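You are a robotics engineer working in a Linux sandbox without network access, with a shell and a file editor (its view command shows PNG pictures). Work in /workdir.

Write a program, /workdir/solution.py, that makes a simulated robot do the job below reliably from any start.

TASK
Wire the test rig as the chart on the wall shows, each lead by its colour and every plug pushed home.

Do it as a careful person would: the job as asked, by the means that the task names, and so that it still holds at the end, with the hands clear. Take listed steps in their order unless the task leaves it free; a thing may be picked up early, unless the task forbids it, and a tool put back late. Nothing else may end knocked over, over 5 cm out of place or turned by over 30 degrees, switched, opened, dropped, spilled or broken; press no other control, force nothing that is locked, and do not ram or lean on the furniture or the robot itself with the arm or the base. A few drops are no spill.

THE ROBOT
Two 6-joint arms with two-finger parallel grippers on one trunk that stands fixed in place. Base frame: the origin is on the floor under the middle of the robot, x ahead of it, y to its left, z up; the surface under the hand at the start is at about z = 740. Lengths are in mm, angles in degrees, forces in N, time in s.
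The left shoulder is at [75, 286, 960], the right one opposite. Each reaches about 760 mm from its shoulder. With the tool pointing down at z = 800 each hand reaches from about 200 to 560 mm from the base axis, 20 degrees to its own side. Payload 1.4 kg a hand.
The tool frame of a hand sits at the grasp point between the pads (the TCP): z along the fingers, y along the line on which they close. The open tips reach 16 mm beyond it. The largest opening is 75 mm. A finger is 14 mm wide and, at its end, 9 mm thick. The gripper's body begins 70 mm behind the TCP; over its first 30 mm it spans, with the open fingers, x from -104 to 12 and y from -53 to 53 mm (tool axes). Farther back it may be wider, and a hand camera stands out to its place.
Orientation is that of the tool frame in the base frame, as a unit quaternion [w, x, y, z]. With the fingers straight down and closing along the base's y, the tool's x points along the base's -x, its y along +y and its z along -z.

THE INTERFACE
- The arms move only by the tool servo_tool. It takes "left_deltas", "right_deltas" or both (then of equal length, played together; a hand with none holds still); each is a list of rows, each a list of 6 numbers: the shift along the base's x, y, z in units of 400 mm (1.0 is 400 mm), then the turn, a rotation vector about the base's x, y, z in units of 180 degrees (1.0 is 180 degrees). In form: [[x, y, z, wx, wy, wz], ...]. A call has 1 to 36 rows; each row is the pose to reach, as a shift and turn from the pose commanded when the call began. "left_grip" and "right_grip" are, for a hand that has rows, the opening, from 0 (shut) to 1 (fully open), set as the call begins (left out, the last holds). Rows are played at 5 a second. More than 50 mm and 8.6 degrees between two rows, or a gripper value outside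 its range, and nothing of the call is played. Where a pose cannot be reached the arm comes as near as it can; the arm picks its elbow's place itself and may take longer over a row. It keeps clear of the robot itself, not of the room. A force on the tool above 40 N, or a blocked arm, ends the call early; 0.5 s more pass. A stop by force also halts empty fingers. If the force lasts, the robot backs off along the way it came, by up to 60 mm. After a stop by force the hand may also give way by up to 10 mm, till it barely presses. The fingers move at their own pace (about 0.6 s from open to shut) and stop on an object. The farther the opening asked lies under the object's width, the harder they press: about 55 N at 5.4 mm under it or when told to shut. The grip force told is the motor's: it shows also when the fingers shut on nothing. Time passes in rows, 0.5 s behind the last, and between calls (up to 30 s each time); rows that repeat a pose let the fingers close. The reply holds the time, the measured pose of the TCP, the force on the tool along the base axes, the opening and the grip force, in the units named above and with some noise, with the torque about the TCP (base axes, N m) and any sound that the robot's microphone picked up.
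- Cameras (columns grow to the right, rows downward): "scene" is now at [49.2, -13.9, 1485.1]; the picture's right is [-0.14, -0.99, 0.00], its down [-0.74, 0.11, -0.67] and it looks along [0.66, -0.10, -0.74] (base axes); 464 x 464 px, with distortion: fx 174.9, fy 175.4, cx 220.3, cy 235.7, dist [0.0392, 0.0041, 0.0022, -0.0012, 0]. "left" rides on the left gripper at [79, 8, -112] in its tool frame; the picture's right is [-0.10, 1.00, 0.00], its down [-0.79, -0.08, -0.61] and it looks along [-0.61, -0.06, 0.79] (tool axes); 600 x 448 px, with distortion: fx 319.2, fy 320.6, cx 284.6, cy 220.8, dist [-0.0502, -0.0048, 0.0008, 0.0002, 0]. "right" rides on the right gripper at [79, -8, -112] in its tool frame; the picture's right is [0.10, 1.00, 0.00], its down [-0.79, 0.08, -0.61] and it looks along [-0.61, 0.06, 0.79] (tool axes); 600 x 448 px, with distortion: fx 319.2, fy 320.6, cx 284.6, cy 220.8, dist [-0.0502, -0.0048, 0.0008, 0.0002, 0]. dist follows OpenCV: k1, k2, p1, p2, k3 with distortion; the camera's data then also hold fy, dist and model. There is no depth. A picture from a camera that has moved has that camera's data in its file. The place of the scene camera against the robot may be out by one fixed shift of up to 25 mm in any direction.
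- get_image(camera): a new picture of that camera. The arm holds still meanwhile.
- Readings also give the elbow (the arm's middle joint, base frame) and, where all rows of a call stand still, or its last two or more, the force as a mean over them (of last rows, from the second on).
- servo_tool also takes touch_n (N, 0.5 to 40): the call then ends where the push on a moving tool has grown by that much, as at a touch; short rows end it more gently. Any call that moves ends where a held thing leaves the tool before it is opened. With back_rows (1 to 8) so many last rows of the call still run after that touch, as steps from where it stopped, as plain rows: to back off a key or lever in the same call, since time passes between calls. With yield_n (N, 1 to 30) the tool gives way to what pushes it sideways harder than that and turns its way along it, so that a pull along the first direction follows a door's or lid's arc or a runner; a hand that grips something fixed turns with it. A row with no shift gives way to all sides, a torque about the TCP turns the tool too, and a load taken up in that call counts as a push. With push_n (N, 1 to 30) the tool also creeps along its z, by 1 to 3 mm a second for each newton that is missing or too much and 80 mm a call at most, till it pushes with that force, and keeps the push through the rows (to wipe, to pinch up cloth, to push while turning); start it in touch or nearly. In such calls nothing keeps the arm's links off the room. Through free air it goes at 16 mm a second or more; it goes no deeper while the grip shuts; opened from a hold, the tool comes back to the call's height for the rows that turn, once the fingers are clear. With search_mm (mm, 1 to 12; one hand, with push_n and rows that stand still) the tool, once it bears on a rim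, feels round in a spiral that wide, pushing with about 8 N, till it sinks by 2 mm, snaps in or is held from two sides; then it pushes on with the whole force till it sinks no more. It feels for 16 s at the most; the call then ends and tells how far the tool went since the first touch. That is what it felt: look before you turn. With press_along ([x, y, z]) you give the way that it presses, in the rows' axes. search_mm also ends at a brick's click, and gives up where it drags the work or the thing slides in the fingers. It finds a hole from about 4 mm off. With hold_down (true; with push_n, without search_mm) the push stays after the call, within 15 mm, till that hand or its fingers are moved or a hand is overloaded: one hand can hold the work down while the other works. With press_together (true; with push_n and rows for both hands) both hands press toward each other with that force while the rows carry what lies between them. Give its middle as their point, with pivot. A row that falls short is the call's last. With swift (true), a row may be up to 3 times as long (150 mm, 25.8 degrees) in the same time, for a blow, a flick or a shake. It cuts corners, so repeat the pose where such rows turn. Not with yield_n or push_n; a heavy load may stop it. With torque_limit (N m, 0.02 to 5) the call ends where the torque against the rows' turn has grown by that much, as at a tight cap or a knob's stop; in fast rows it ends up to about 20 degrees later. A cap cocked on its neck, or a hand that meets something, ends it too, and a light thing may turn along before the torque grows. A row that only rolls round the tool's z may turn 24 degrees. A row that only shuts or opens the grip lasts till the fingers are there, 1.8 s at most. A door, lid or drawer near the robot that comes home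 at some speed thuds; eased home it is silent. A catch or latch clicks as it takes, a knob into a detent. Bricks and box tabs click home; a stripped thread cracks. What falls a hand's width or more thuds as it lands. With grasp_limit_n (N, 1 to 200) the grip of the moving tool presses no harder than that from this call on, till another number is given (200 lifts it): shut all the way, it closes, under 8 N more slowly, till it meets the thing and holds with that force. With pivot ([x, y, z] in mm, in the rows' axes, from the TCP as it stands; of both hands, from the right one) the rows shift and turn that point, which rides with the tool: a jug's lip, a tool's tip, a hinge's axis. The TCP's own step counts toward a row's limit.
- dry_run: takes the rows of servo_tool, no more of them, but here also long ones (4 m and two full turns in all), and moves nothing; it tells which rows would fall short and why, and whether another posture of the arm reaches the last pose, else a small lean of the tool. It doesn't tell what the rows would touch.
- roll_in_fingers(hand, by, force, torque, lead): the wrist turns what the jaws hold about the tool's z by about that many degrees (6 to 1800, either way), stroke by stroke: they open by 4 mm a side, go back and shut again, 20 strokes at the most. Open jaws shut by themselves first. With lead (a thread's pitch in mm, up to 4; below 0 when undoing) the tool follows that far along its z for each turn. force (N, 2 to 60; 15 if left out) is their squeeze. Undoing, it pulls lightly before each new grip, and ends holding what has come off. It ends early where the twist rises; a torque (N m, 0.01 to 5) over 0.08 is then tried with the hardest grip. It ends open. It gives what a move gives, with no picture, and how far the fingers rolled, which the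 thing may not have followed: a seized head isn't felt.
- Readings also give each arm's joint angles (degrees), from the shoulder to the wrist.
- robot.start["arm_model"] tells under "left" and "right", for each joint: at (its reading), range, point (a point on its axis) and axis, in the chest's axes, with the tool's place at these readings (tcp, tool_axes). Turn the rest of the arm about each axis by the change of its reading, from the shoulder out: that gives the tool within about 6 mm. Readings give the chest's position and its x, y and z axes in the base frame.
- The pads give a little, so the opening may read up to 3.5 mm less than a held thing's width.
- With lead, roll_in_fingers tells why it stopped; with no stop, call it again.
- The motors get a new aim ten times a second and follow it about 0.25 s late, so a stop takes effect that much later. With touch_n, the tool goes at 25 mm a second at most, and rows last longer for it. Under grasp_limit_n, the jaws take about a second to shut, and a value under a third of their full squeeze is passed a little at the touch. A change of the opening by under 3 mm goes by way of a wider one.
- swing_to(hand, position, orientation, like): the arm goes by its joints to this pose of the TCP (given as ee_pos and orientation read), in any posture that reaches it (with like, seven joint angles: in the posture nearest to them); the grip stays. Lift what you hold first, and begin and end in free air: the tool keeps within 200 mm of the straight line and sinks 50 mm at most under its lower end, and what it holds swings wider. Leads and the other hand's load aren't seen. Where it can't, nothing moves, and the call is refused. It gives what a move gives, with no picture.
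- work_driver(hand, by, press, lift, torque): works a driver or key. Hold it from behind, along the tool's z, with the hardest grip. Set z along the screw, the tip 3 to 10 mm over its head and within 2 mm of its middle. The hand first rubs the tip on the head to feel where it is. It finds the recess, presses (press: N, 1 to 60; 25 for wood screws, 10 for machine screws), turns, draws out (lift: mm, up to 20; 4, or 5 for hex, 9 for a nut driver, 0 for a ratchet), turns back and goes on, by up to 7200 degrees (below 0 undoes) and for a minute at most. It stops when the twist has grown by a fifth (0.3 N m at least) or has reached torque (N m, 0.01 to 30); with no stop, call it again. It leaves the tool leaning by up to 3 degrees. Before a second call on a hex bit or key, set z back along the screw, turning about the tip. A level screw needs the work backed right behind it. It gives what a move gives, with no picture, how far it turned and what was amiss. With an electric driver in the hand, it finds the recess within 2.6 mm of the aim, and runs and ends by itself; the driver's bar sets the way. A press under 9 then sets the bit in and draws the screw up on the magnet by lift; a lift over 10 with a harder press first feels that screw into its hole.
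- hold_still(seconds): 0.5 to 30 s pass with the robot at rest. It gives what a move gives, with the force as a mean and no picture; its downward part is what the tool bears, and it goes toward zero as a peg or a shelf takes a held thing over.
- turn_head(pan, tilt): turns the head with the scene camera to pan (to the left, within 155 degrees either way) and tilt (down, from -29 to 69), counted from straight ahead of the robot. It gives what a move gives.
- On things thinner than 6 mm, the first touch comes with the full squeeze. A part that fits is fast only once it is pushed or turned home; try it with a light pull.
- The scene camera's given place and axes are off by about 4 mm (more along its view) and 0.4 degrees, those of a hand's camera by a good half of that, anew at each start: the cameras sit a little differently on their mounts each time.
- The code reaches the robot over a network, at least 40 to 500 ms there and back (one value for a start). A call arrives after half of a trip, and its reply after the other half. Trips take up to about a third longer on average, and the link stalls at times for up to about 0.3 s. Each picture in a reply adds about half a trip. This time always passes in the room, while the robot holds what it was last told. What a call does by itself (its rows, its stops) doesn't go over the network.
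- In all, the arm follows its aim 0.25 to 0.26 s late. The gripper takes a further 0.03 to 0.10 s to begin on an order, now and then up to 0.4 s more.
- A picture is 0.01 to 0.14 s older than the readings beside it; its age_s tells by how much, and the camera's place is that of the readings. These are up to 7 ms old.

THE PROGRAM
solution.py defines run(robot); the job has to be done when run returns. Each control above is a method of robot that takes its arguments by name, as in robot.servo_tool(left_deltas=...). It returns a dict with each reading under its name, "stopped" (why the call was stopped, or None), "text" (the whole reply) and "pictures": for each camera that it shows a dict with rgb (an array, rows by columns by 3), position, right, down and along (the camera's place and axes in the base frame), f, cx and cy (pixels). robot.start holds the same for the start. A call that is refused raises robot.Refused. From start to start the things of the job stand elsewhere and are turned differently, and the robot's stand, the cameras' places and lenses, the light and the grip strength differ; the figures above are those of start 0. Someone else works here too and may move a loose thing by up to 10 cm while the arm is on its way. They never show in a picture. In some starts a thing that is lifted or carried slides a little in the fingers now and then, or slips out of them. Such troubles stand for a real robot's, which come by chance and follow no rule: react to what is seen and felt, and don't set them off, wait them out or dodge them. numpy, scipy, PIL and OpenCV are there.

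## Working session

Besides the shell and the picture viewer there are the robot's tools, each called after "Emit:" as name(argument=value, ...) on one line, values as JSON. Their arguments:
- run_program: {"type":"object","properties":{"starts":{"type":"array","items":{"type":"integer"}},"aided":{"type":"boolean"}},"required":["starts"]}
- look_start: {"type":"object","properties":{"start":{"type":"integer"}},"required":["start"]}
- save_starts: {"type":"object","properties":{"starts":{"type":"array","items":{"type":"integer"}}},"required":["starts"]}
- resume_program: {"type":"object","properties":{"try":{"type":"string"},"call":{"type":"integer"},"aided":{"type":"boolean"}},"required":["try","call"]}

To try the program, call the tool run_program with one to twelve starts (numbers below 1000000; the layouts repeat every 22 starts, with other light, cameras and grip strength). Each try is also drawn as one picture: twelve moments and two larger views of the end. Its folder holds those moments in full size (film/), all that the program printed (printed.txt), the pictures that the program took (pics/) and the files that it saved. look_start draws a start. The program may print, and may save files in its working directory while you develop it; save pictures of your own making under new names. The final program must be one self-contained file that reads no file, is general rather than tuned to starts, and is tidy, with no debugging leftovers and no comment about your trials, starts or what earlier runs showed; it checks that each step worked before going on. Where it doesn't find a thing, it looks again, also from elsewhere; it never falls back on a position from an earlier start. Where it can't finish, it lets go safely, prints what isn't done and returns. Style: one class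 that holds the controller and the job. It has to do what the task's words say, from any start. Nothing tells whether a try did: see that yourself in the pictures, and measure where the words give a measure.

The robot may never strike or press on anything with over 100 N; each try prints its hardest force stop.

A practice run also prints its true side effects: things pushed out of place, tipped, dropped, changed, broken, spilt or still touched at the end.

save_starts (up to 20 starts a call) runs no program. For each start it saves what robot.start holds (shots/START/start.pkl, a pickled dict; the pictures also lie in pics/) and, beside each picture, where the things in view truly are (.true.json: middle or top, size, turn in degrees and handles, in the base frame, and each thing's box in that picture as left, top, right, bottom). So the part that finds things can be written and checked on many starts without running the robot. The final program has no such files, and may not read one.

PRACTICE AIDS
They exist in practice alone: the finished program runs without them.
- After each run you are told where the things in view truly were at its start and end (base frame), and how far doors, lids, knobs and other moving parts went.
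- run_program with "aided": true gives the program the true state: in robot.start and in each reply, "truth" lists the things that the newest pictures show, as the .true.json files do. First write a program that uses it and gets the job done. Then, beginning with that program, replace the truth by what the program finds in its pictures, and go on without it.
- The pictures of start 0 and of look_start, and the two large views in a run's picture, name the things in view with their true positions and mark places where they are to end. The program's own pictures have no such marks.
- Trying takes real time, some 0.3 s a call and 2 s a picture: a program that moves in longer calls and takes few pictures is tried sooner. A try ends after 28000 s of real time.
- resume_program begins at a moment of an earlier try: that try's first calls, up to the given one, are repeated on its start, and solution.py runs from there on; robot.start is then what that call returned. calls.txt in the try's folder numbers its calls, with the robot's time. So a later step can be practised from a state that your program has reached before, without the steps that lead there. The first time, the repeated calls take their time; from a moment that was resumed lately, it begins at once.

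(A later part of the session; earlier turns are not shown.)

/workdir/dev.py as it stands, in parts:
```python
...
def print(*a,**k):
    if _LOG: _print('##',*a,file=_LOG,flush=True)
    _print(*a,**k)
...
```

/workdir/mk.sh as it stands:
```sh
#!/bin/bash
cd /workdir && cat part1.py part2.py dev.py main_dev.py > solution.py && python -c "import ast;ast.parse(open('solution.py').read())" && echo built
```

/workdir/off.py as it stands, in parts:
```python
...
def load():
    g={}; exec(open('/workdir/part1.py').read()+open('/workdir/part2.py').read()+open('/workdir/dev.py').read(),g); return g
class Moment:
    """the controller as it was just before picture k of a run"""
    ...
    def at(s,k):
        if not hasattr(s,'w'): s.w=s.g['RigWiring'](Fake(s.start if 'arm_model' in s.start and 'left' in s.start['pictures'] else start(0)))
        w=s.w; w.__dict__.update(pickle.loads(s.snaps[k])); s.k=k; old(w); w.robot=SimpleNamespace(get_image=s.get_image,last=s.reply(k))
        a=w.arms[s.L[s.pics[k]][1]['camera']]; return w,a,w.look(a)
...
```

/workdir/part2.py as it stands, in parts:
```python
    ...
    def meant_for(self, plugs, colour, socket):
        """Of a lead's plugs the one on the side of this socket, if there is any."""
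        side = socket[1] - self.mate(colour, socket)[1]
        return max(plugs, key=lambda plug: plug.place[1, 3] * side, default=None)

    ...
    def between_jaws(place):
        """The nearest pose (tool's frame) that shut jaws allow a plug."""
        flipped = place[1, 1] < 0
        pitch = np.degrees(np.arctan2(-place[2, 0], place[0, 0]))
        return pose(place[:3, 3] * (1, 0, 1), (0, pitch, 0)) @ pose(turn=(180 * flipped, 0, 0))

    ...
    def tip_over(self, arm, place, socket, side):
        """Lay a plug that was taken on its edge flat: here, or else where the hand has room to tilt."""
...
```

Emit:
run_program(starts=[118,110,111,112,113,114,115,117,119,127,128,131], aided=true)

```text
start 118: the program ran to its end; ended at 850 s after 429 calls; force stops 0; side effects: none; picture: runs/035_start118/film.png
truly, at the start (base frame, mm): red lead middle [269.0, -11.0, 743.0]; red plug middle [239.0, 161.0, 746.0], turned 10.0 degrees; red plug middle [300.0, -183.0, 746.0], turned -170.0 degrees; yellow lead middle [400.0, 81.0, 744.0]; yellow plug middle [461.0, 245.0, 746.0], turned -16.0 degrees; yellow plug middle [355.0, -87.0, 746.0], turned 174.0 degrees; blue lead middle [426.0, 86.0, 743.0]; blue plug middle [401.0, 262.0, 746.0], turned 1.0 degrees; blue plug middle [448.0, -90.0, 746.0], turned -177.0 degrees; green lead middle [276.0, -389.0, 743.0]; green plug middle [252.0, -214.0, 746.0], turned 8.0 degrees; green plug middle [300.0, -564.0, 746.0], turned -172.0 degrees; white lead middle [456.0, -357.0, 743.0]; white plug middle [438.0, -183.0, 746.0], turned 6.0 degrees; white plug middle [473.0, -530.0, 746.0], turned -174.0 degrees; purple lead middle [408.0, -302.0, 743.0]
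truly, at the end (base frame, mm): red lead middle [427.0, 97.0, 773.0]; red plug middle [493.0, 223.0, 783.0], turned -91.0 degrees; red plug middle [494.0, -29.0, 782.0], turned -91.0 degrees; yellow lead middle [427.0, 16.0, 769.0]; yellow plug middle [495.0, 140.0, 782.0], turned -90.0 degrees; yellow plug middle [495.0, -109.0, 782.0], turned -91.0 degrees; blue lead middle [405.0, 0.0, 761.0]; blue plug middle [495.0, 58.0, 782.0], turned -90.0 degrees; blue plug middle [495.0, -70.0, 782.0], turned -90.0 degrees; green lead middle [409.0, -274.0, 764.0]; green plug middle [495.0, -190.0, 783.0], turned -89.0 degrees; green plug middle [495.0, -357.0, 782.0], turned -91.0 degrees; white lead middle [418.0, -334.0, 763.0]; white plug middle [493.0, -230.0, 782.0], turned -89.0 degrees; white plug middle [494.0, -440.0, 782.0], turned -91.0 degrees; purple lead middle [425.0, -397.0, 767.0]
All plugs are home.
clock 850.5 calls 429 pics 123 real 1059

start 110: the program ran to its end; ended at 774 s after 389 calls; force stops 0; side effects: none; picture: runs/035_start110/film.png
truly, at the start (base frame, mm): red lead middle [342.0, 127.0, 743.0]; red plug middle [334.0, 302.0, 746.0], turned 2.0 degrees; red plug middle [350.0, -47.0, 746.0], turned -178.0 degrees; yellow lead middle [383.0, 130.0, 743.0]; yellow plug middle [369.0, 306.0, 746.0], turned 5.0 degrees; yellow plug middle [397.0, -46.0, 746.0], turned -175.0 degrees; blue lead middle [479.0, 110.0, 743.0]; blue plug middle [479.0, 286.0, 746.0], turned 0.0 degrees; blue plug middle [478.0, -67.0, 746.0], turned 180.0 degrees; green lead middle [313.0, -274.0, 743.0]; green plug middle [295.0, -98.0, 746.0], turned 6.0 degrees; green plug middle [330.0, -450.0, 746.0], turned -174.0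 degrees; white lead middle [394.0, -335.0, 743.0]; white plug middle [411.0, -161.0, 746.0], turned -6.0 degrees; white plug middle [377.0, -509.0, 746.0], turned 174.0 degrees; purple lead middle [457.0, -314.0, 743.0]
truly, at the end (base frame, mm): red lead middle [477.0, 145.0, 771.0]; red plug middle [543.0, 272.0, 782.0], turned -89.0 degrees; red plug middle [544.0, 20.0, 782.0], turned -90.0 degrees; yellow lead middle [480.0, 64.0, 774.0]; yellow plug middle [545.0, 190.0, 782.0], turned -90.0 degrees; yellow plug middle [545.0, -59.0, 783.0], turned -91.0 degrees; blue lead middle [455.0, 47.0, 761.0]; blue plug middle [545.0, 108.0, 782.0], turned -90.0 degrees; blue plug middle [545.0, -20.0, 783.0], turned -90.0 degrees; green lead middle [458.0, -224.0, 765.0]; green plug middle [545.0, -140.0, 782.0], turned -89.0 degrees; green plug middle [546.0, -307.0, 782.0], turned -91.0 degrees; white lead middle [466.0, -287.0, 766.0]; white plug middle [543.0, -180.0, 782.0], turned -89.0 degrees; white plug middle [543.0, -390.0, 782.0], turned -91.0 degrees; purple lead middle [479.0, -345.0, 767.0]
All plugs are home.
clock 774.3 calls 389 pics 111 real 935

start 111: the program ran to its end; ended at 797 s after 403 calls; force stops 0; side effects: none; picture: runs/035_start111/film.png
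truly, at the start (base frame, mm): red lead middle [233.0, 205.0, 743.0]; red plug middle [233.0, 380.0, 746.0], turned 0.0 degrees; red plug middle [233.0, 30.0, 746.0], turned -180.0 degrees; yellow lead middle [335.0, 202.0, 743.0]; yellow plug middle [316.0, 377.0, 746.0], turned 6.0 degrees; yellow plug middle [355.0, 26.0, 746.0], turned -174.0 degrees; blue lead middle [426.0, 195.0, 743.0]; blue plug middle [452.0, 370.0, 746.0], turned -8.0 degrees; blue plug middle [401.0, 21.0, 746.0], turned 172.0 degrees; green lead middle [293.0, -207.0, 743.0]; green plug middle [298.0, -31.0, 746.0], turned -2.0 degrees; green plug middle [288.0, -384.0, 746.0], turned 178.0 degrees; white lead middle [352.0, -243.0, 743.0]; white plug middle [364.0, -69.0, 746.0], turned -4.0 degrees; white plug middle [340.0, -417.0, 746.0], turned 176.0 degrees; purple lead middle [439.0, -228.0, 743.0]
truly, at the end (base frame, mm): red lead middle [425.0, 245.0, 771.0]; red plug middle [493.0, 372.0, 783.0], turned -89.0 degrees; red plug middle [494.0, 120.0, 781.0], turned -90.0 degrees; yellow lead middle [432.0, 160.0, 772.0]; yellow plug middle [495.0, 290.0, 782.0], turned -90.0 degrees; yellow plug middle [495.0, 40.0, 782.0], turned -90.0 degrees; blue lead middle [405.0, 146.0, 761.0]; blue plug middle [495.0, 208.0, 782.0], turned -90.0 degrees; blue plug middle [495.0, 80.0, 782.0], turned -90.0 degrees; green lead middle [408.0, -126.0, 766.0]; green plug middle [495.0, -40.0, 782.0], turned -89.0 degrees; green plug middle [495.0, -208.0, 783.0], turned -89.0 degrees; white lead middle [416.0, -187.0, 766.0]; white plug middle [493.0, -80.0, 783.0], turned -90.0 degrees; white plug middle [493.0, -290.0, 782.0], turned -90.0 degrees; purple lead middle [429.0, -247.0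, 767.0]
All plugs are home.
clock 797.0 calls 403 pics 116 real 962

start 112: the program ran to its end; ended at 780 s after 398 calls; force stops 0; side effects: none; picture: runs/035_start112/film.png
truly, at the start (base frame, mm): red lead middle [259.0, 123.0, 743.0]; red plug middle [268.0, 297.0, 746.0], turned -3.0 degrees; red plug middle [249.0, -52.0, 746.0], turned 177.0 degrees; yellow lead middle [406.0, 112.0, 743.0]; yellow plug middle [447.0, 284.0, 746.0], turned -12.0 degrees; yellow plug middle [362.0, -58.0, 746.0], turned 166.0 degrees; blue lead middle [425.0, 128.0, 743.0]; blue plug middle [405.0, 302.0, 746.0], turned 6.0 degrees; blue plug middle [450.0, -47.0, 746.0], turned -173.0 degrees; green lead middle [268.0, -301.0, 743.0]; green plug middle [251.0, -125.0, 746.0], turned 5.0 degrees; green plug middle [284.0, -477.0, 746.0], turned -175.0 degrees; white lead middle [362.0, -317.0, 743.0]; white plug middle [369.0, -142.0, 746.0], turned -2.0 degrees; white plug middle [354.0, -491.0, 746.0], turned 178.0 degrees; purple lead middle [443.0, -307.0, 743.0]
truly, at the end (base frame, mm): red lead middle [427.0, 146.0, 771.0]; red plug middle [494.0, 272.0, 782.0], turned -90.0 degrees; red plug middle [494.0, 20.0, 781.0], turned -90.0 degrees; yellow lead middle [428.0, 65.0, 767.0]; yellow plug middle [495.0, 190.0, 782.0], turned -90.0 degrees; yellow plug middle [495.0, -60.0, 782.0], turned -90.0 degrees; blue lead middle [405.0, 49.0, 761.0]; blue plug middle [495.0, 108.0, 782.0], turned -91.0 degrees; blue plug middle [495.0, -19.0, 782.0], turned -91.0 degrees; green lead middle [408.0, -225.0, 765.0]; green plug middle [495.0, -140.0, 783.0], turned -89.0 degrees; green plug middle [496.0, -308.0, 782.0], turned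 -90.0 degrees; white lead middle [416.0, -288.0, 763.0]; white plug middle [493.0, -180.0, 782.0], turned -89.0 degrees; white plug middle [493.0, -390.0, 781.0], turned -90.0 degrees; purple lead middle [430.0, -347.0, 767.0]
All plugs are home.
clock 779.7 calls 398 pics 115 real 942

start 113: the program ran to its end; ended at 855 s after 412 calls; force stops 0; side effects: none; picture: runs/035_start113/film.png
truly, at the start (base frame, mm): red lead middle [301.0, -16.0, 743.0]; red plug middle [299.0, 159.0, 746.0], turned 1.0 degrees; red plug middle [303.0, -191.0, 746.0], turned -179.0 degrees; yellow lead middle [456.0, 6.0, 746.0]; yellow plug middle [469.0, 182.0, 746.0], turned -5.0 degrees; yellow plug middle [441.0, -169.0, 746.0], turned 175.0 degrees; blue lead middle [408.0, 81.0, 743.0]; blue plug middle [375.0, 254.0, 746.0], turned 11.0 degrees; blue plug middle [442.0, -92.0, 746.0], turned -169.0 degrees; green lead middle [259.0, -380.0, 743.0]; green plug middle [257.0, -204.0, 746.0], turned 0.0 degrees; green plug middle [260.0, -557.0, 746.0], turned -180.0 degrees; white lead middle [339.0, -304.0, 743.0]; white plug middle [338.0, -129.0, 746.0], turned 0.0 degrees; white plug middle [340.0, -478.0, 746.0], turned -180.0 degrees; purple lead middle [410.0, -365.0, 743.0]
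truly, at the end (base frame, mm): red lead middle [428.0, 96.0, 772.0]; red plug middle [493.0, 222.0, 782.0], turned -90.0 degrees; red plug middle [494.0, -30.0, 783.0], turned -90.0 degrees; yellow lead middle [431.0, 12.0, 770.0]; yellow plug middle [495.0, 140.0, 782.0], turned -90.0 degrees; yellow plug middle [495.0, -110.0, 783.0], turned -91.0 degrees; blue lead middle [404.0, -1.0, 760.0]; blue plug middle [495.0, 58.0, 782.0], turned -89.0 degrees; blue plug middle [495.0, -69.0, 782.0], turned -92.0 degrees; green lead middle [408.0, -274.0, 766.0]; green plug middle [495.0, -190.0, 783.0], turned -89.0 degrees; green plug middle [495.0, -357.0, 782.0], turned -91.0 degrees; white lead middle [416.0, -336.0, 765.0]; white plug middle [494.0, -230.0, 782.0], turned -89.0 degrees; white plug middle [493.0, -439.0, 782.0], turned -91.0 degrees; purple lead middle [429.0, -397.0, 767.0]
yellow plug for B: the fingers did not shut on the yellow lead alone
All plugs are home.
clock 855.0 calls 412 pics 118 real 1059

start 114: the program ran to its end; ended at 986 s after 439 calls; force stops 0; side effects: none; picture: runs/035_start114/film.png
truly, at the start (base frame, mm): red lead middle [295.0, 68.0, 743.0]; red plug middle [267.0, 241.0, 746.0], turned 9.0 degrees; red plug middle [323.0, -104.0, 746.0], turned -171.0 degrees; yellow lead middle [357.0, 83.0, 743.0]; yellow plug middle [354.0, 259.0, 746.0], turned 1.0 degrees; yellow plug middle [360.0, -94.0, 746.0], turned -179.0 degrees; blue lead middle [414.0, 93.0, 743.0]; blue plug middle [426.0, 269.0, 746.0], turned -4.0 degrees; blue plug middle [403.0, -83.0, 746.0], turned 176.0 degrees; green lead middle [277.0, -340.0, 743.0]; green plug middle [248.0, -166.0, 746.0], turned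 9.0 degrees; green plug middle [306.0, -514.0, 746.0], turned -171.0 degrees; white lead middle [352.0, -343.0, 743.0]; white plug middle [343.0, -169.0, 746.0], turned 3.0 degrees; white plug middle [361.0, -517.0, 746.0], turned -177.0 degrees; purple lead middle [445.0, -332.0, 743.0]
truly, at the end (base frame, mm): red lead middle [425.0, 95.0, 771.0]; red plug middle [493.0, 222.0, 783.0], turned -90.0 degrees; red plug middle [494.0, -30.0, 782.0], turned -91.0 degrees; yellow lead middle [432.0, 10.0, 773.0]; yellow plug middle [495.0, 140.0, 782.0], turned -89.0 degrees; yellow plug middle [495.0, -109.0, 782.0], turned -91.0 degrees; blue lead middle [406.0, -2.0, 761.0]; blue plug middle [495.0, 58.0, 782.0], turned -91.0 degrees; blue plug middle [495.0, -70.0, 782.0], turned -90.0 degrees; green lead middle [408.0, -275.0, 766.0]; green plug middle [495.0, -191.0, 783.0], turned -88.0 degrees; green plug middle [495.0, -358.0, 782.0], turned -91.0 degrees; white lead middle [416.0, -336.0, 766.0]; white plug middle [493.0, -230.0, 782.0], turned -90.0 degrees; white plug middle [493.0, -440.0, 783.0], turned -91.0 degrees; purple lead middle [429.0, -395.0, 767.0]
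All plugs are home.
clock 985.9 calls 439 pics 122 real 1192

start 115: the program ran to its end; ended at 1017 s after 479 calls; force stops 0; side effects: none; picture: runs/035_start115/film.png
truly, at the start (base frame, mm): red lead middle [251.0, 93.0, 743.0]; red plug middle [260.0, 268.0, 746.0], turned -3.0 degrees; red plug middle [242.0, -81.0, 746.0], turned 177.0 degrees; yellow lead middle [347.0, 82.0, 743.0]; yellow plug middle [363.0, 258.0, 746.0], turned -5.0 degrees; yellow plug middle [331.0, -94.0, 746.0], turned 175.0 degrees; blue lead middle [428.0, 66.0, 743.0]; blue plug middle [447.0, 241.0, 746.0], turned -6.0 degrees; blue plug middle [409.0, -110.0, 746.0], turned 174.0 degrees; green lead middle [241.0, -340.0, 743.0]; green plug middle [246.0, -164.0, 746.0], turned -2.0 degrees; green plug middle [235.0, -517.0, 746.0], turned 178.0 degrees; white lead middle [336.0, -337.0, 743.0]; white plug middle [331.0, -162.0, 746.0], turned 2.0 degrees; white plug middle [340.0, -511.0, 746.0], turned -178.0 degrees; purple lead middle [401.0, -375.0, 743.0]
truly, at the end (base frame, mm): red lead middle [425.0, 96.0, 771.0]; red plug middle [493.0, 222.0, 783.0], turned -90.0 degrees; red plug middle [494.0, -29.0, 781.0], turned -91.0 degrees; yellow lead middle [432.0, 11.0, 772.0]; yellow plug middle [495.0, 140.0, 782.0], turned -90.0 degrees; yellow plug middle [495.0, -109.0, 782.0], turned -91.0 degrees; blue lead middle [405.0, -4.0, 761.0]; blue plug middle [495.0, 59.0, 782.0], turned -91.0 degrees; blue plug middle [495.0, -70.0, 782.0], turned -90.0 degrees; green lead middle [408.0, -275.0, 765.0]; green plug middle [495.0, -190.0, 782.0], turned -89.0 degrees; green plug middle [496.0, -358.0, 782.0], turned -90.0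 degrees; white lead middle [416.0, -337.0, 766.0]; white plug middle [493.0, -230.0, 782.0], turned -90.0 degrees; white plug middle [493.0, -440.0, 782.0], turned -90.0 degrees; purple lead middle [428.0, -397.0, 768.0]
All plugs are home.
clock 1016.6 calls 479 pics 143 real 1294

start 117: the program ran to its end; ended at 847 s after 438 calls; force stops 0; side effects: none; picture: runs/035_start117/film.png
truly, at the start (base frame, mm): red lead middle [285.0, 138.0, 743.0]; red plug middle [266.0, 312.0, 746.0], turned 6.0 degrees; red plug middle [304.0, -36.0, 746.0], turned -174.0 degrees; yellow lead middle [347.0, 188.0, 743.0]; yellow plug middle [354.0, 365.0, 746.0], turned -2.0 degrees; yellow plug middle [340.0, 12.0, 746.0], turned 178.0 degrees; blue lead middle [428.0, 145.0, 743.0]; blue plug middle [409.0, 320.0, 746.0], turned 6.0 degrees; blue plug middle [447.0, -31.0, 746.0], turned -174.0 degrees; green lead middle [288.0, -277.0, 743.0]; green plug middle [291.0, -101.0, 746.0], turned -1.0 degrees; green plug middle [285.0, -454.0, 746.0], turned 179.0 degrees; white lead middle [398.0, -291.0, 743.0]; white plug middle [449.0, -124.0, 746.0], turned -17.0 degrees; white plug middle [346.0, -457.0, 746.0], turned 163.0 degrees; purple lead middle [299.0, -208.0, 747.0]
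truly, at the end (base frame, mm): red lead middle [425.0, 195.0, 772.0]; red plug middle [494.0, 322.0, 782.0], turned -89.0 degrees; red plug middle [493.0, 70.0, 783.0], turned -90.0 degrees; yellow lead middle [432.0, 111.0, 773.0]; yellow plug middle [495.0, 240.0, 782.0], turned -90.0 degrees; yellow plug middle [495.0, -10.0, 782.0], turned -91.0 degrees; blue lead middle [405.0, 98.0, 761.0]; blue plug middle [495.0, 158.0, 783.0], turned -90.0 degrees; blue plug middle [495.0, 31.0, 782.0], turned -91.0 degrees; green lead middle [408.0, -176.0, 767.0]; green plug middle [495.0, -90.0, 783.0], turned -89.0 degrees; green plug middle [496.0, -258.0, 782.0], turned -90.0 degrees; white lead middle [416.0, -237.0, 766.0]; white plug middle [493.0, -130.0, 782.0], turned -89.0 degrees; white plug middle [494.0, -340.0, 782.0], turned -90.0 degrees; purple lead middle [427.0, -292.0, 769.0]
All plugs are home.
clock 847.0 calls 438 pics 121 real 1091

start 119: the program ran to its end; ended at 975 s after 441 calls; force stops 0; side effects: none; picture: runs/035_start119/film.png
truly, at the start (base frame, mm): red lead middle [397.0, 126.0, 743.0]; red plug middle [329.0, 278.0, 746.0], turned 37.0 degrees; red plug middle [403.0, -43.0, 746.0], turned 174.0 degrees; yellow lead middle [372.0, 173.0, 744.0]; yellow plug middle [383.0, 347.0, 746.0], turned -3.0 degrees; yellow plug middle [367.0, -2.0, 746.0], turned 178.0 degrees; blue lead middle [463.0, 182.0, 743.0]; blue plug middle [484.0, 357.0, 746.0], turned -7.0 degrees; blue plug middle [441.0, 7.0, 746.0], turned 173.0 degrees; green lead middle [331.0, -284.0, 743.0]; green plug middle [341.0, -108.0, 746.0], turned -3.0 degrees; green plug middle [321.0, -460.0, 746.0], turned 177.0 degrees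; white lead middle [505.0, -282.0, 743.0]; white plug middle [515.0, -108.0, 746.0], turned -3.0 degrees; white plug middle [495.0, -456.0, 746.0], turned 177.0 degrees; purple lead middle [432.0, -261.0, 743.0]
truly, at the end (base frame, mm): red lead middle [475.0, 195.0, 771.0]; red plug middle [543.0, 322.0, 783.0], turned -89.0 degrees; red plug middle [544.0, 70.0, 782.0], turned -90.0 degrees; yellow lead middle [482.0, 110.0, 773.0]; yellow plug middle [545.0, 240.0, 782.0], turned -90.0 degrees; yellow plug middle [545.0, -10.0, 782.0], turned -91.0 degrees; blue lead middle [455.0, 97.0, 762.0]; blue plug middle [545.0, 158.0, 782.0], turned -90.0 degrees; blue plug middle [545.0, 30.0, 782.0], turned -90.0 degrees; green lead middle [459.0, -175.0, 763.0]; green plug middle [545.0, -90.0, 782.0], turned -89.0 degrees; green plug middle [545.0, -258.0, 781.0], turned -90.0 degrees; white lead middle [468.0, -236.0, 764.0]; white plug middle [543.0, -130.0, 783.0], turned -89.0 degrees; white plug middle [543.0, -340.0, 783.0], turned -91.0 degrees; purple lead middle [478.0, -297.0, 767.0]
All plugs are home.
clock 974.6 calls 441 pics 128 real 1262

start 127: the program ran to its end; ended at 1060 s after 496 calls; force stops 0; side effects: none; picture: runs/035_start127/film.png
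truly, at the start (base frame, mm): red lead middle [369.0, 135.0, 743.0]; red plug middle [364.0, 310.0, 746.0], turned 2.0 degrees; red plug middle [374.0, -40.0, 746.0], turned -178.0 degrees; yellow lead middle [459.0, 32.0, 743.0]; yellow plug middle [421.0, 205.0, 746.0], turned 15.0 degrees; yellow plug middle [514.0, -135.0, 746.0], turned -165.0 degrees; blue lead middle [462.0, 140.0, 743.0]; blue plug middle [443.0, 316.0, 746.0], turned 6.0 degrees; blue plug middle [481.0, -35.0, 746.0], turned -174.0 degrees; green lead middle [309.0, -305.0, 743.0]; green plug middle [293.0, -129.0, 746.0], turned 5.0 degrees; green plug middle [325.0, -481.0, 746.0], turned -175.0 degrees; white lead middle [391.0, -279.0, 743.0]; white plug middle [370.0, -106.0, 746.0], turned 7.0 degrees; white plug middle [412.0, -452.0, 746.0], turned -173.0 degrees; purple lead middle [453.0, -335.0, 743.0]
truly, at the end (base frame, mm): red lead middle [479.0, 146.0, 767.0]; red plug middle [543.0, 272.0, 782.0], turned -89.0 degrees; red plug middle [544.0, 20.0, 783.0], turned -91.0 degrees; yellow lead middle [481.0, 63.0, 765.0]; yellow plug middle [545.0, 190.0, 782.0], turned -89.0 degrees; yellow plug middle [546.0, -60.0, 782.0], turned -90.0 degrees; blue lead middle [455.0, 48.0, 763.0]; blue plug middle [545.0, 108.0, 782.0], turned -90.0 degrees; blue plug middle [545.0, -19.0, 783.0], turned -91.0 degrees; green lead middle [458.0, -225.0, 766.0]; green plug middle [545.0, -140.0, 782.0], turned -89.0 degrees; green plug middle [545.0, -308.0, 782.0], turned -90.0 degrees; white lead middle [466.0, -285.0, 765.0]; white plug middle [543.0, -180.0, 783.0], turned -90.0 degrees; white plug middle [543.0, -389.0, 782.0], turned -92.0 degrees; purple lead middle [479.0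, -347.0, 767.0]
All plugs are home.
clock 1059.8 calls 496 pics 144 real 1321

start 128: the program ran to its end; ended at 993 s after 451 calls; force stops 0; side effects: none; picture: runs/035_start128/film.png
truly, at the start (base frame, mm): red lead middle [309.0, -20.0, 743.0]; red plug middle [314.0, 154.0, 746.0], turned -2.0 degrees; red plug middle [304.0, -195.0, 746.0], turned 178.0 degrees; yellow lead middle [342.0, 63.0, 743.0]; yellow plug middle [333.0, 239.0, 746.0], turned 3.0 degrees; yellow plug middle [350.0, -114.0, 746.0], turned -177.0 degrees; blue lead middle [462.0, -39.0, 743.0]; blue plug middle [453.0, 138.0, 746.0], turned 3.0 degrees; blue plug middle [472.0, -215.0, 746.0], turned -177.0 degrees; green lead middle [270.0, -325.0, 743.0]; green plug middle [244.0, -150.0, 746.0], turned 8.0 degrees; green plug middle [295.0, -500.0, 746.0], turned -172.0 degrees; white lead middle [396.0, -384.0, 743.0]; white plug middle [355.0, -215.0, 746.0], turned 11.0 degrees; white plug middle [442.0, -553.0, 746.0], turned -166.0 degrees; purple lead middle [397.0, -291.0, 743.0]
truly, at the end (base frame, mm): red lead middle [427.0, 96.0, 771.0]; red plug middle [493.0, 222.0, 783.0], turned -89.0 degrees; red plug middle [494.0, -30.0, 782.0], turned -91.0 degrees; yellow lead middle [426.0, 15.0, 772.0]; yellow plug middle [495.0, 140.0, 782.0], turned -89.0 degrees; yellow plug middle [495.0, -110.0, 782.0], turned -91.0 degrees; blue lead middle [406.0, -4.0, 761.0]; blue plug middle [495.0, 58.0, 782.0], turned -90.0 degrees; blue plug middle [495.0, -70.0, 782.0], turned -90.0 degrees; green lead middle [409.0, -275.0, 764.0]; green plug middle [495.0, -190.0, 783.0], turned -89.0 degrees; green plug middle [495.0, -358.0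, 782.0], turned -90.0 degrees; white lead middle [423.0, -343.0, 762.0]; white plug middle [493.0, -230.0, 782.0], turned -90.0 degrees; white plug middle [493.0, -440.0, 782.0], turned -90.0 degrees; purple lead middle [431.0, -396.0, 764.0]
All plugs are home.
clock 992.8 calls 451 pics 131 real 1250

start 131: the program ran to its end; ended at 858 s after 402 calls; force stops 0; side effects: none; picture: runs/035_start131/film.png
truly, at the start (base frame, mm): red lead middle [344.0, 160.0, 743.0]; red plug middle [350.0, 335.0, 746.0], turned -2.0 degrees; red plug middle [338.0, -15.0, 746.0], turned 178.0 degrees; yellow lead middle [393.0, 186.0, 743.0]; yellow plug middle [413.0, 361.0, 746.0], turned -7.0 degrees; yellow plug middle [373.0, 10.0, 746.0], turned 173.0 degrees; blue lead middle [498.0, 132.0, 743.0]; blue plug middle [494.0, 308.0, 746.0], turned 1.0 degrees; blue plug middle [501.0, -45.0, 746.0], turned -179.0 degrees; green lead middle [331.0, -292.0, 743.0]; green plug middle [344.0, -116.0, 746.0], turned -4.0 degrees; green plug middle [319.0, -468.0, 746.0], turned 176.0 degrees; white lead middle [400.0, -263.0, 743.0]; white plug middle [389.0, -89.0, 746.0], turned 4.0 degrees; white plug middle [412.0, -437.0, 746.0], turned -176.0 degrees; purple lead middle [469.0, -233.0, 743.0]
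truly, at the end (base frame, mm): red lead middle [475.0, 195.0, 771.0]; red plug middle [544.0, 322.0, 782.0], turned -90.0 degrees; red plug middle [543.0, 70.0, 783.0], turned -91.0 degrees; yellow lead middle [482.0, 111.0, 773.0]; yellow plug middle [545.0, 240.0, 782.0], turned -90.0 degrees; yellow plug middle [545.0, -10.0, 782.0], turned -91.0 degrees; blue lead middle [455.0, 99.0, 761.0]; blue plug middle [545.0, 158.0, 782.0], turned -90.0 degrees; blue plug middle [545.0, 30.0, 782.0], turned -91.0 degrees; green lead middle [458.0, -175.0, 765.0]; green plug middle [545.0, -90.0, 782.0], turned -89.0 degrees; green plug middle [545.0, -258.0, 782.0], turned -90.0 degrees; white lead middle [466.0, -237.0, 765.0]; white plug middle [543.0, -130.0, 782.0], turned -90.0 degrees; white plug middle [543.0, -340.0, 782.0], turned -90.0 degrees; purple lead middle [479.0, -297.0, 767.0]
All plugs are home.
clock 857.6 calls 402 pics 113 real 1035
```

```bash
cd /workdir && cp part1.py old/part1_035.py && cp part2.py old/part2_035.py; grep -c "tip over" runs/035*/log.txt | tr '\n' ' '; echo; python - <<'EOF'
from off import *
import time
g=load(); M=Moment('034_start96',g)
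for over,k,col,sock,hold in ((63,66,'yellow',2,45),(83,86,'yellow',2,45),(37,41,'yellow',None,0)):
    w,a,mv=M.at(over); w,a,v=M.at(k); w.mat_view=mv
    socket=g['PORTS'][sock] if sock else g['DEVICES'][1]
    plug=w.meant_for(w.loose[col],col,socket)
    a.held=SimpleNamespace(colour=col,kind='square',on_edge=True,place=w.between_jaws(np.linalg.inv(w.hold(hold))))
    w.note=lambda *x:print('   ',*x)
    w.lay_down=lambda arm,place,away=None:print('    lay',place[:3,3],away)
    for side in (1,-1):
        t=time.time(); w.tip_over(a,plug.place,socket,side); print('   ',round(time.time()-t,2),'s')
    del w.lay_down
EOF
```

```text
runs/035_start110/log.txt:0 runs/035_start111/log.txt:0 runs/035_start112/log.txt:0 runs/035_start113/log.txt:0 runs/035_start114/log.txt:0 runs/035_start115/log.txt:0 runs/035_start117/log.txt:0 runs/035_start118/log.txt:0 runs/035_start119/log.txt:0 runs/035_start127/log.txt:0 runs/035_start128/log.txt:0 runs/035_start131/log.txt:0 
      tip over [-120 70] -40 -1
    lay [-120.     70.    -26.28] [12.86 15.32  8.  ]
    0.16 s
      tip over [-120 70] -40 -1
    lay [-120.     70.    -26.28] [12.86 15.32  8.  ]
    0.03 s
      tip over [-120 70] -40 -1
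    lay [-120.     70.    -26.28] [12.86 15.32  8.  ]
    0.15 s
      tip over [-120 70] -40 -1
    lay [-120.     70.    -26.28] [12.86 15.32  8.  ]
    0.04 s
      tip over [-120 290] 40 -1
    lay [-120.    290.3   -27.33] [-12.86  15.32   8.  ]
    0.15 s
      tip over [-120 290] 40 -1
    lay [-120.    290.3   -27.33] [-12.86  15.32   8.  ]
    0.04 s
```

```bash
cd /workdir && python fin.py && cp final.py solution.py && cp final.py old/final_036.py && grep -n -i -E "dev\b|note\(|truth|open\(|pickle|trial|earlier run" solution.py; tail -42 solution.py; md5sum solution.py
```

```text
1846 lines; over 100: 100 over 110: 0
                self.connect(colour, socket)
            except FAULTS as trouble:
                print("%s plug for %s: %s" % (colour, socket[0], trouble))
                self.failures[socket] += 1
                self.recover(socket)

    def check_all(self):
        """Look at all plugs once more, since a later lead may have tugged at an earlier one."""
        wary, self.popped = self.popped, False
        for socket in sorted(self.seated, key=lambda socket: socket[1]):
            gap = self.inspect(socket)
            if wary if gap is None else gap > self.seated[socket]:
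                del self.seated[socket]

    def run(self):
        try:
            self.get_ready()
            self.wire()
            for _ in range(3):
                seated = len(self.seated)
                self.check_all()
                if len(self.seated) == seated:
                    break
                self.wire()
        except (*FAULTS, self.robot.Refused) as trouble:
            print("Stopped:", trouble)
            self.recover()
        try:
            if self.busy:
                self.park(self.busy)
        except FAULTS as trouble:
            print("While parking:", trouble)
        for colour, socket in self.unfinished():
            print("Not done: the %s plug is not home in %s" % (colour, socket[0]))
        if not self.leads:
            print("Not done: no lead is wired")
        elif not self.unfinished():
            print("All plugs are home.")


def run(robot):
    RigWiring(robot).run()
4debdf9ae42d000ba1078fb9cca944e5  solution.py
```

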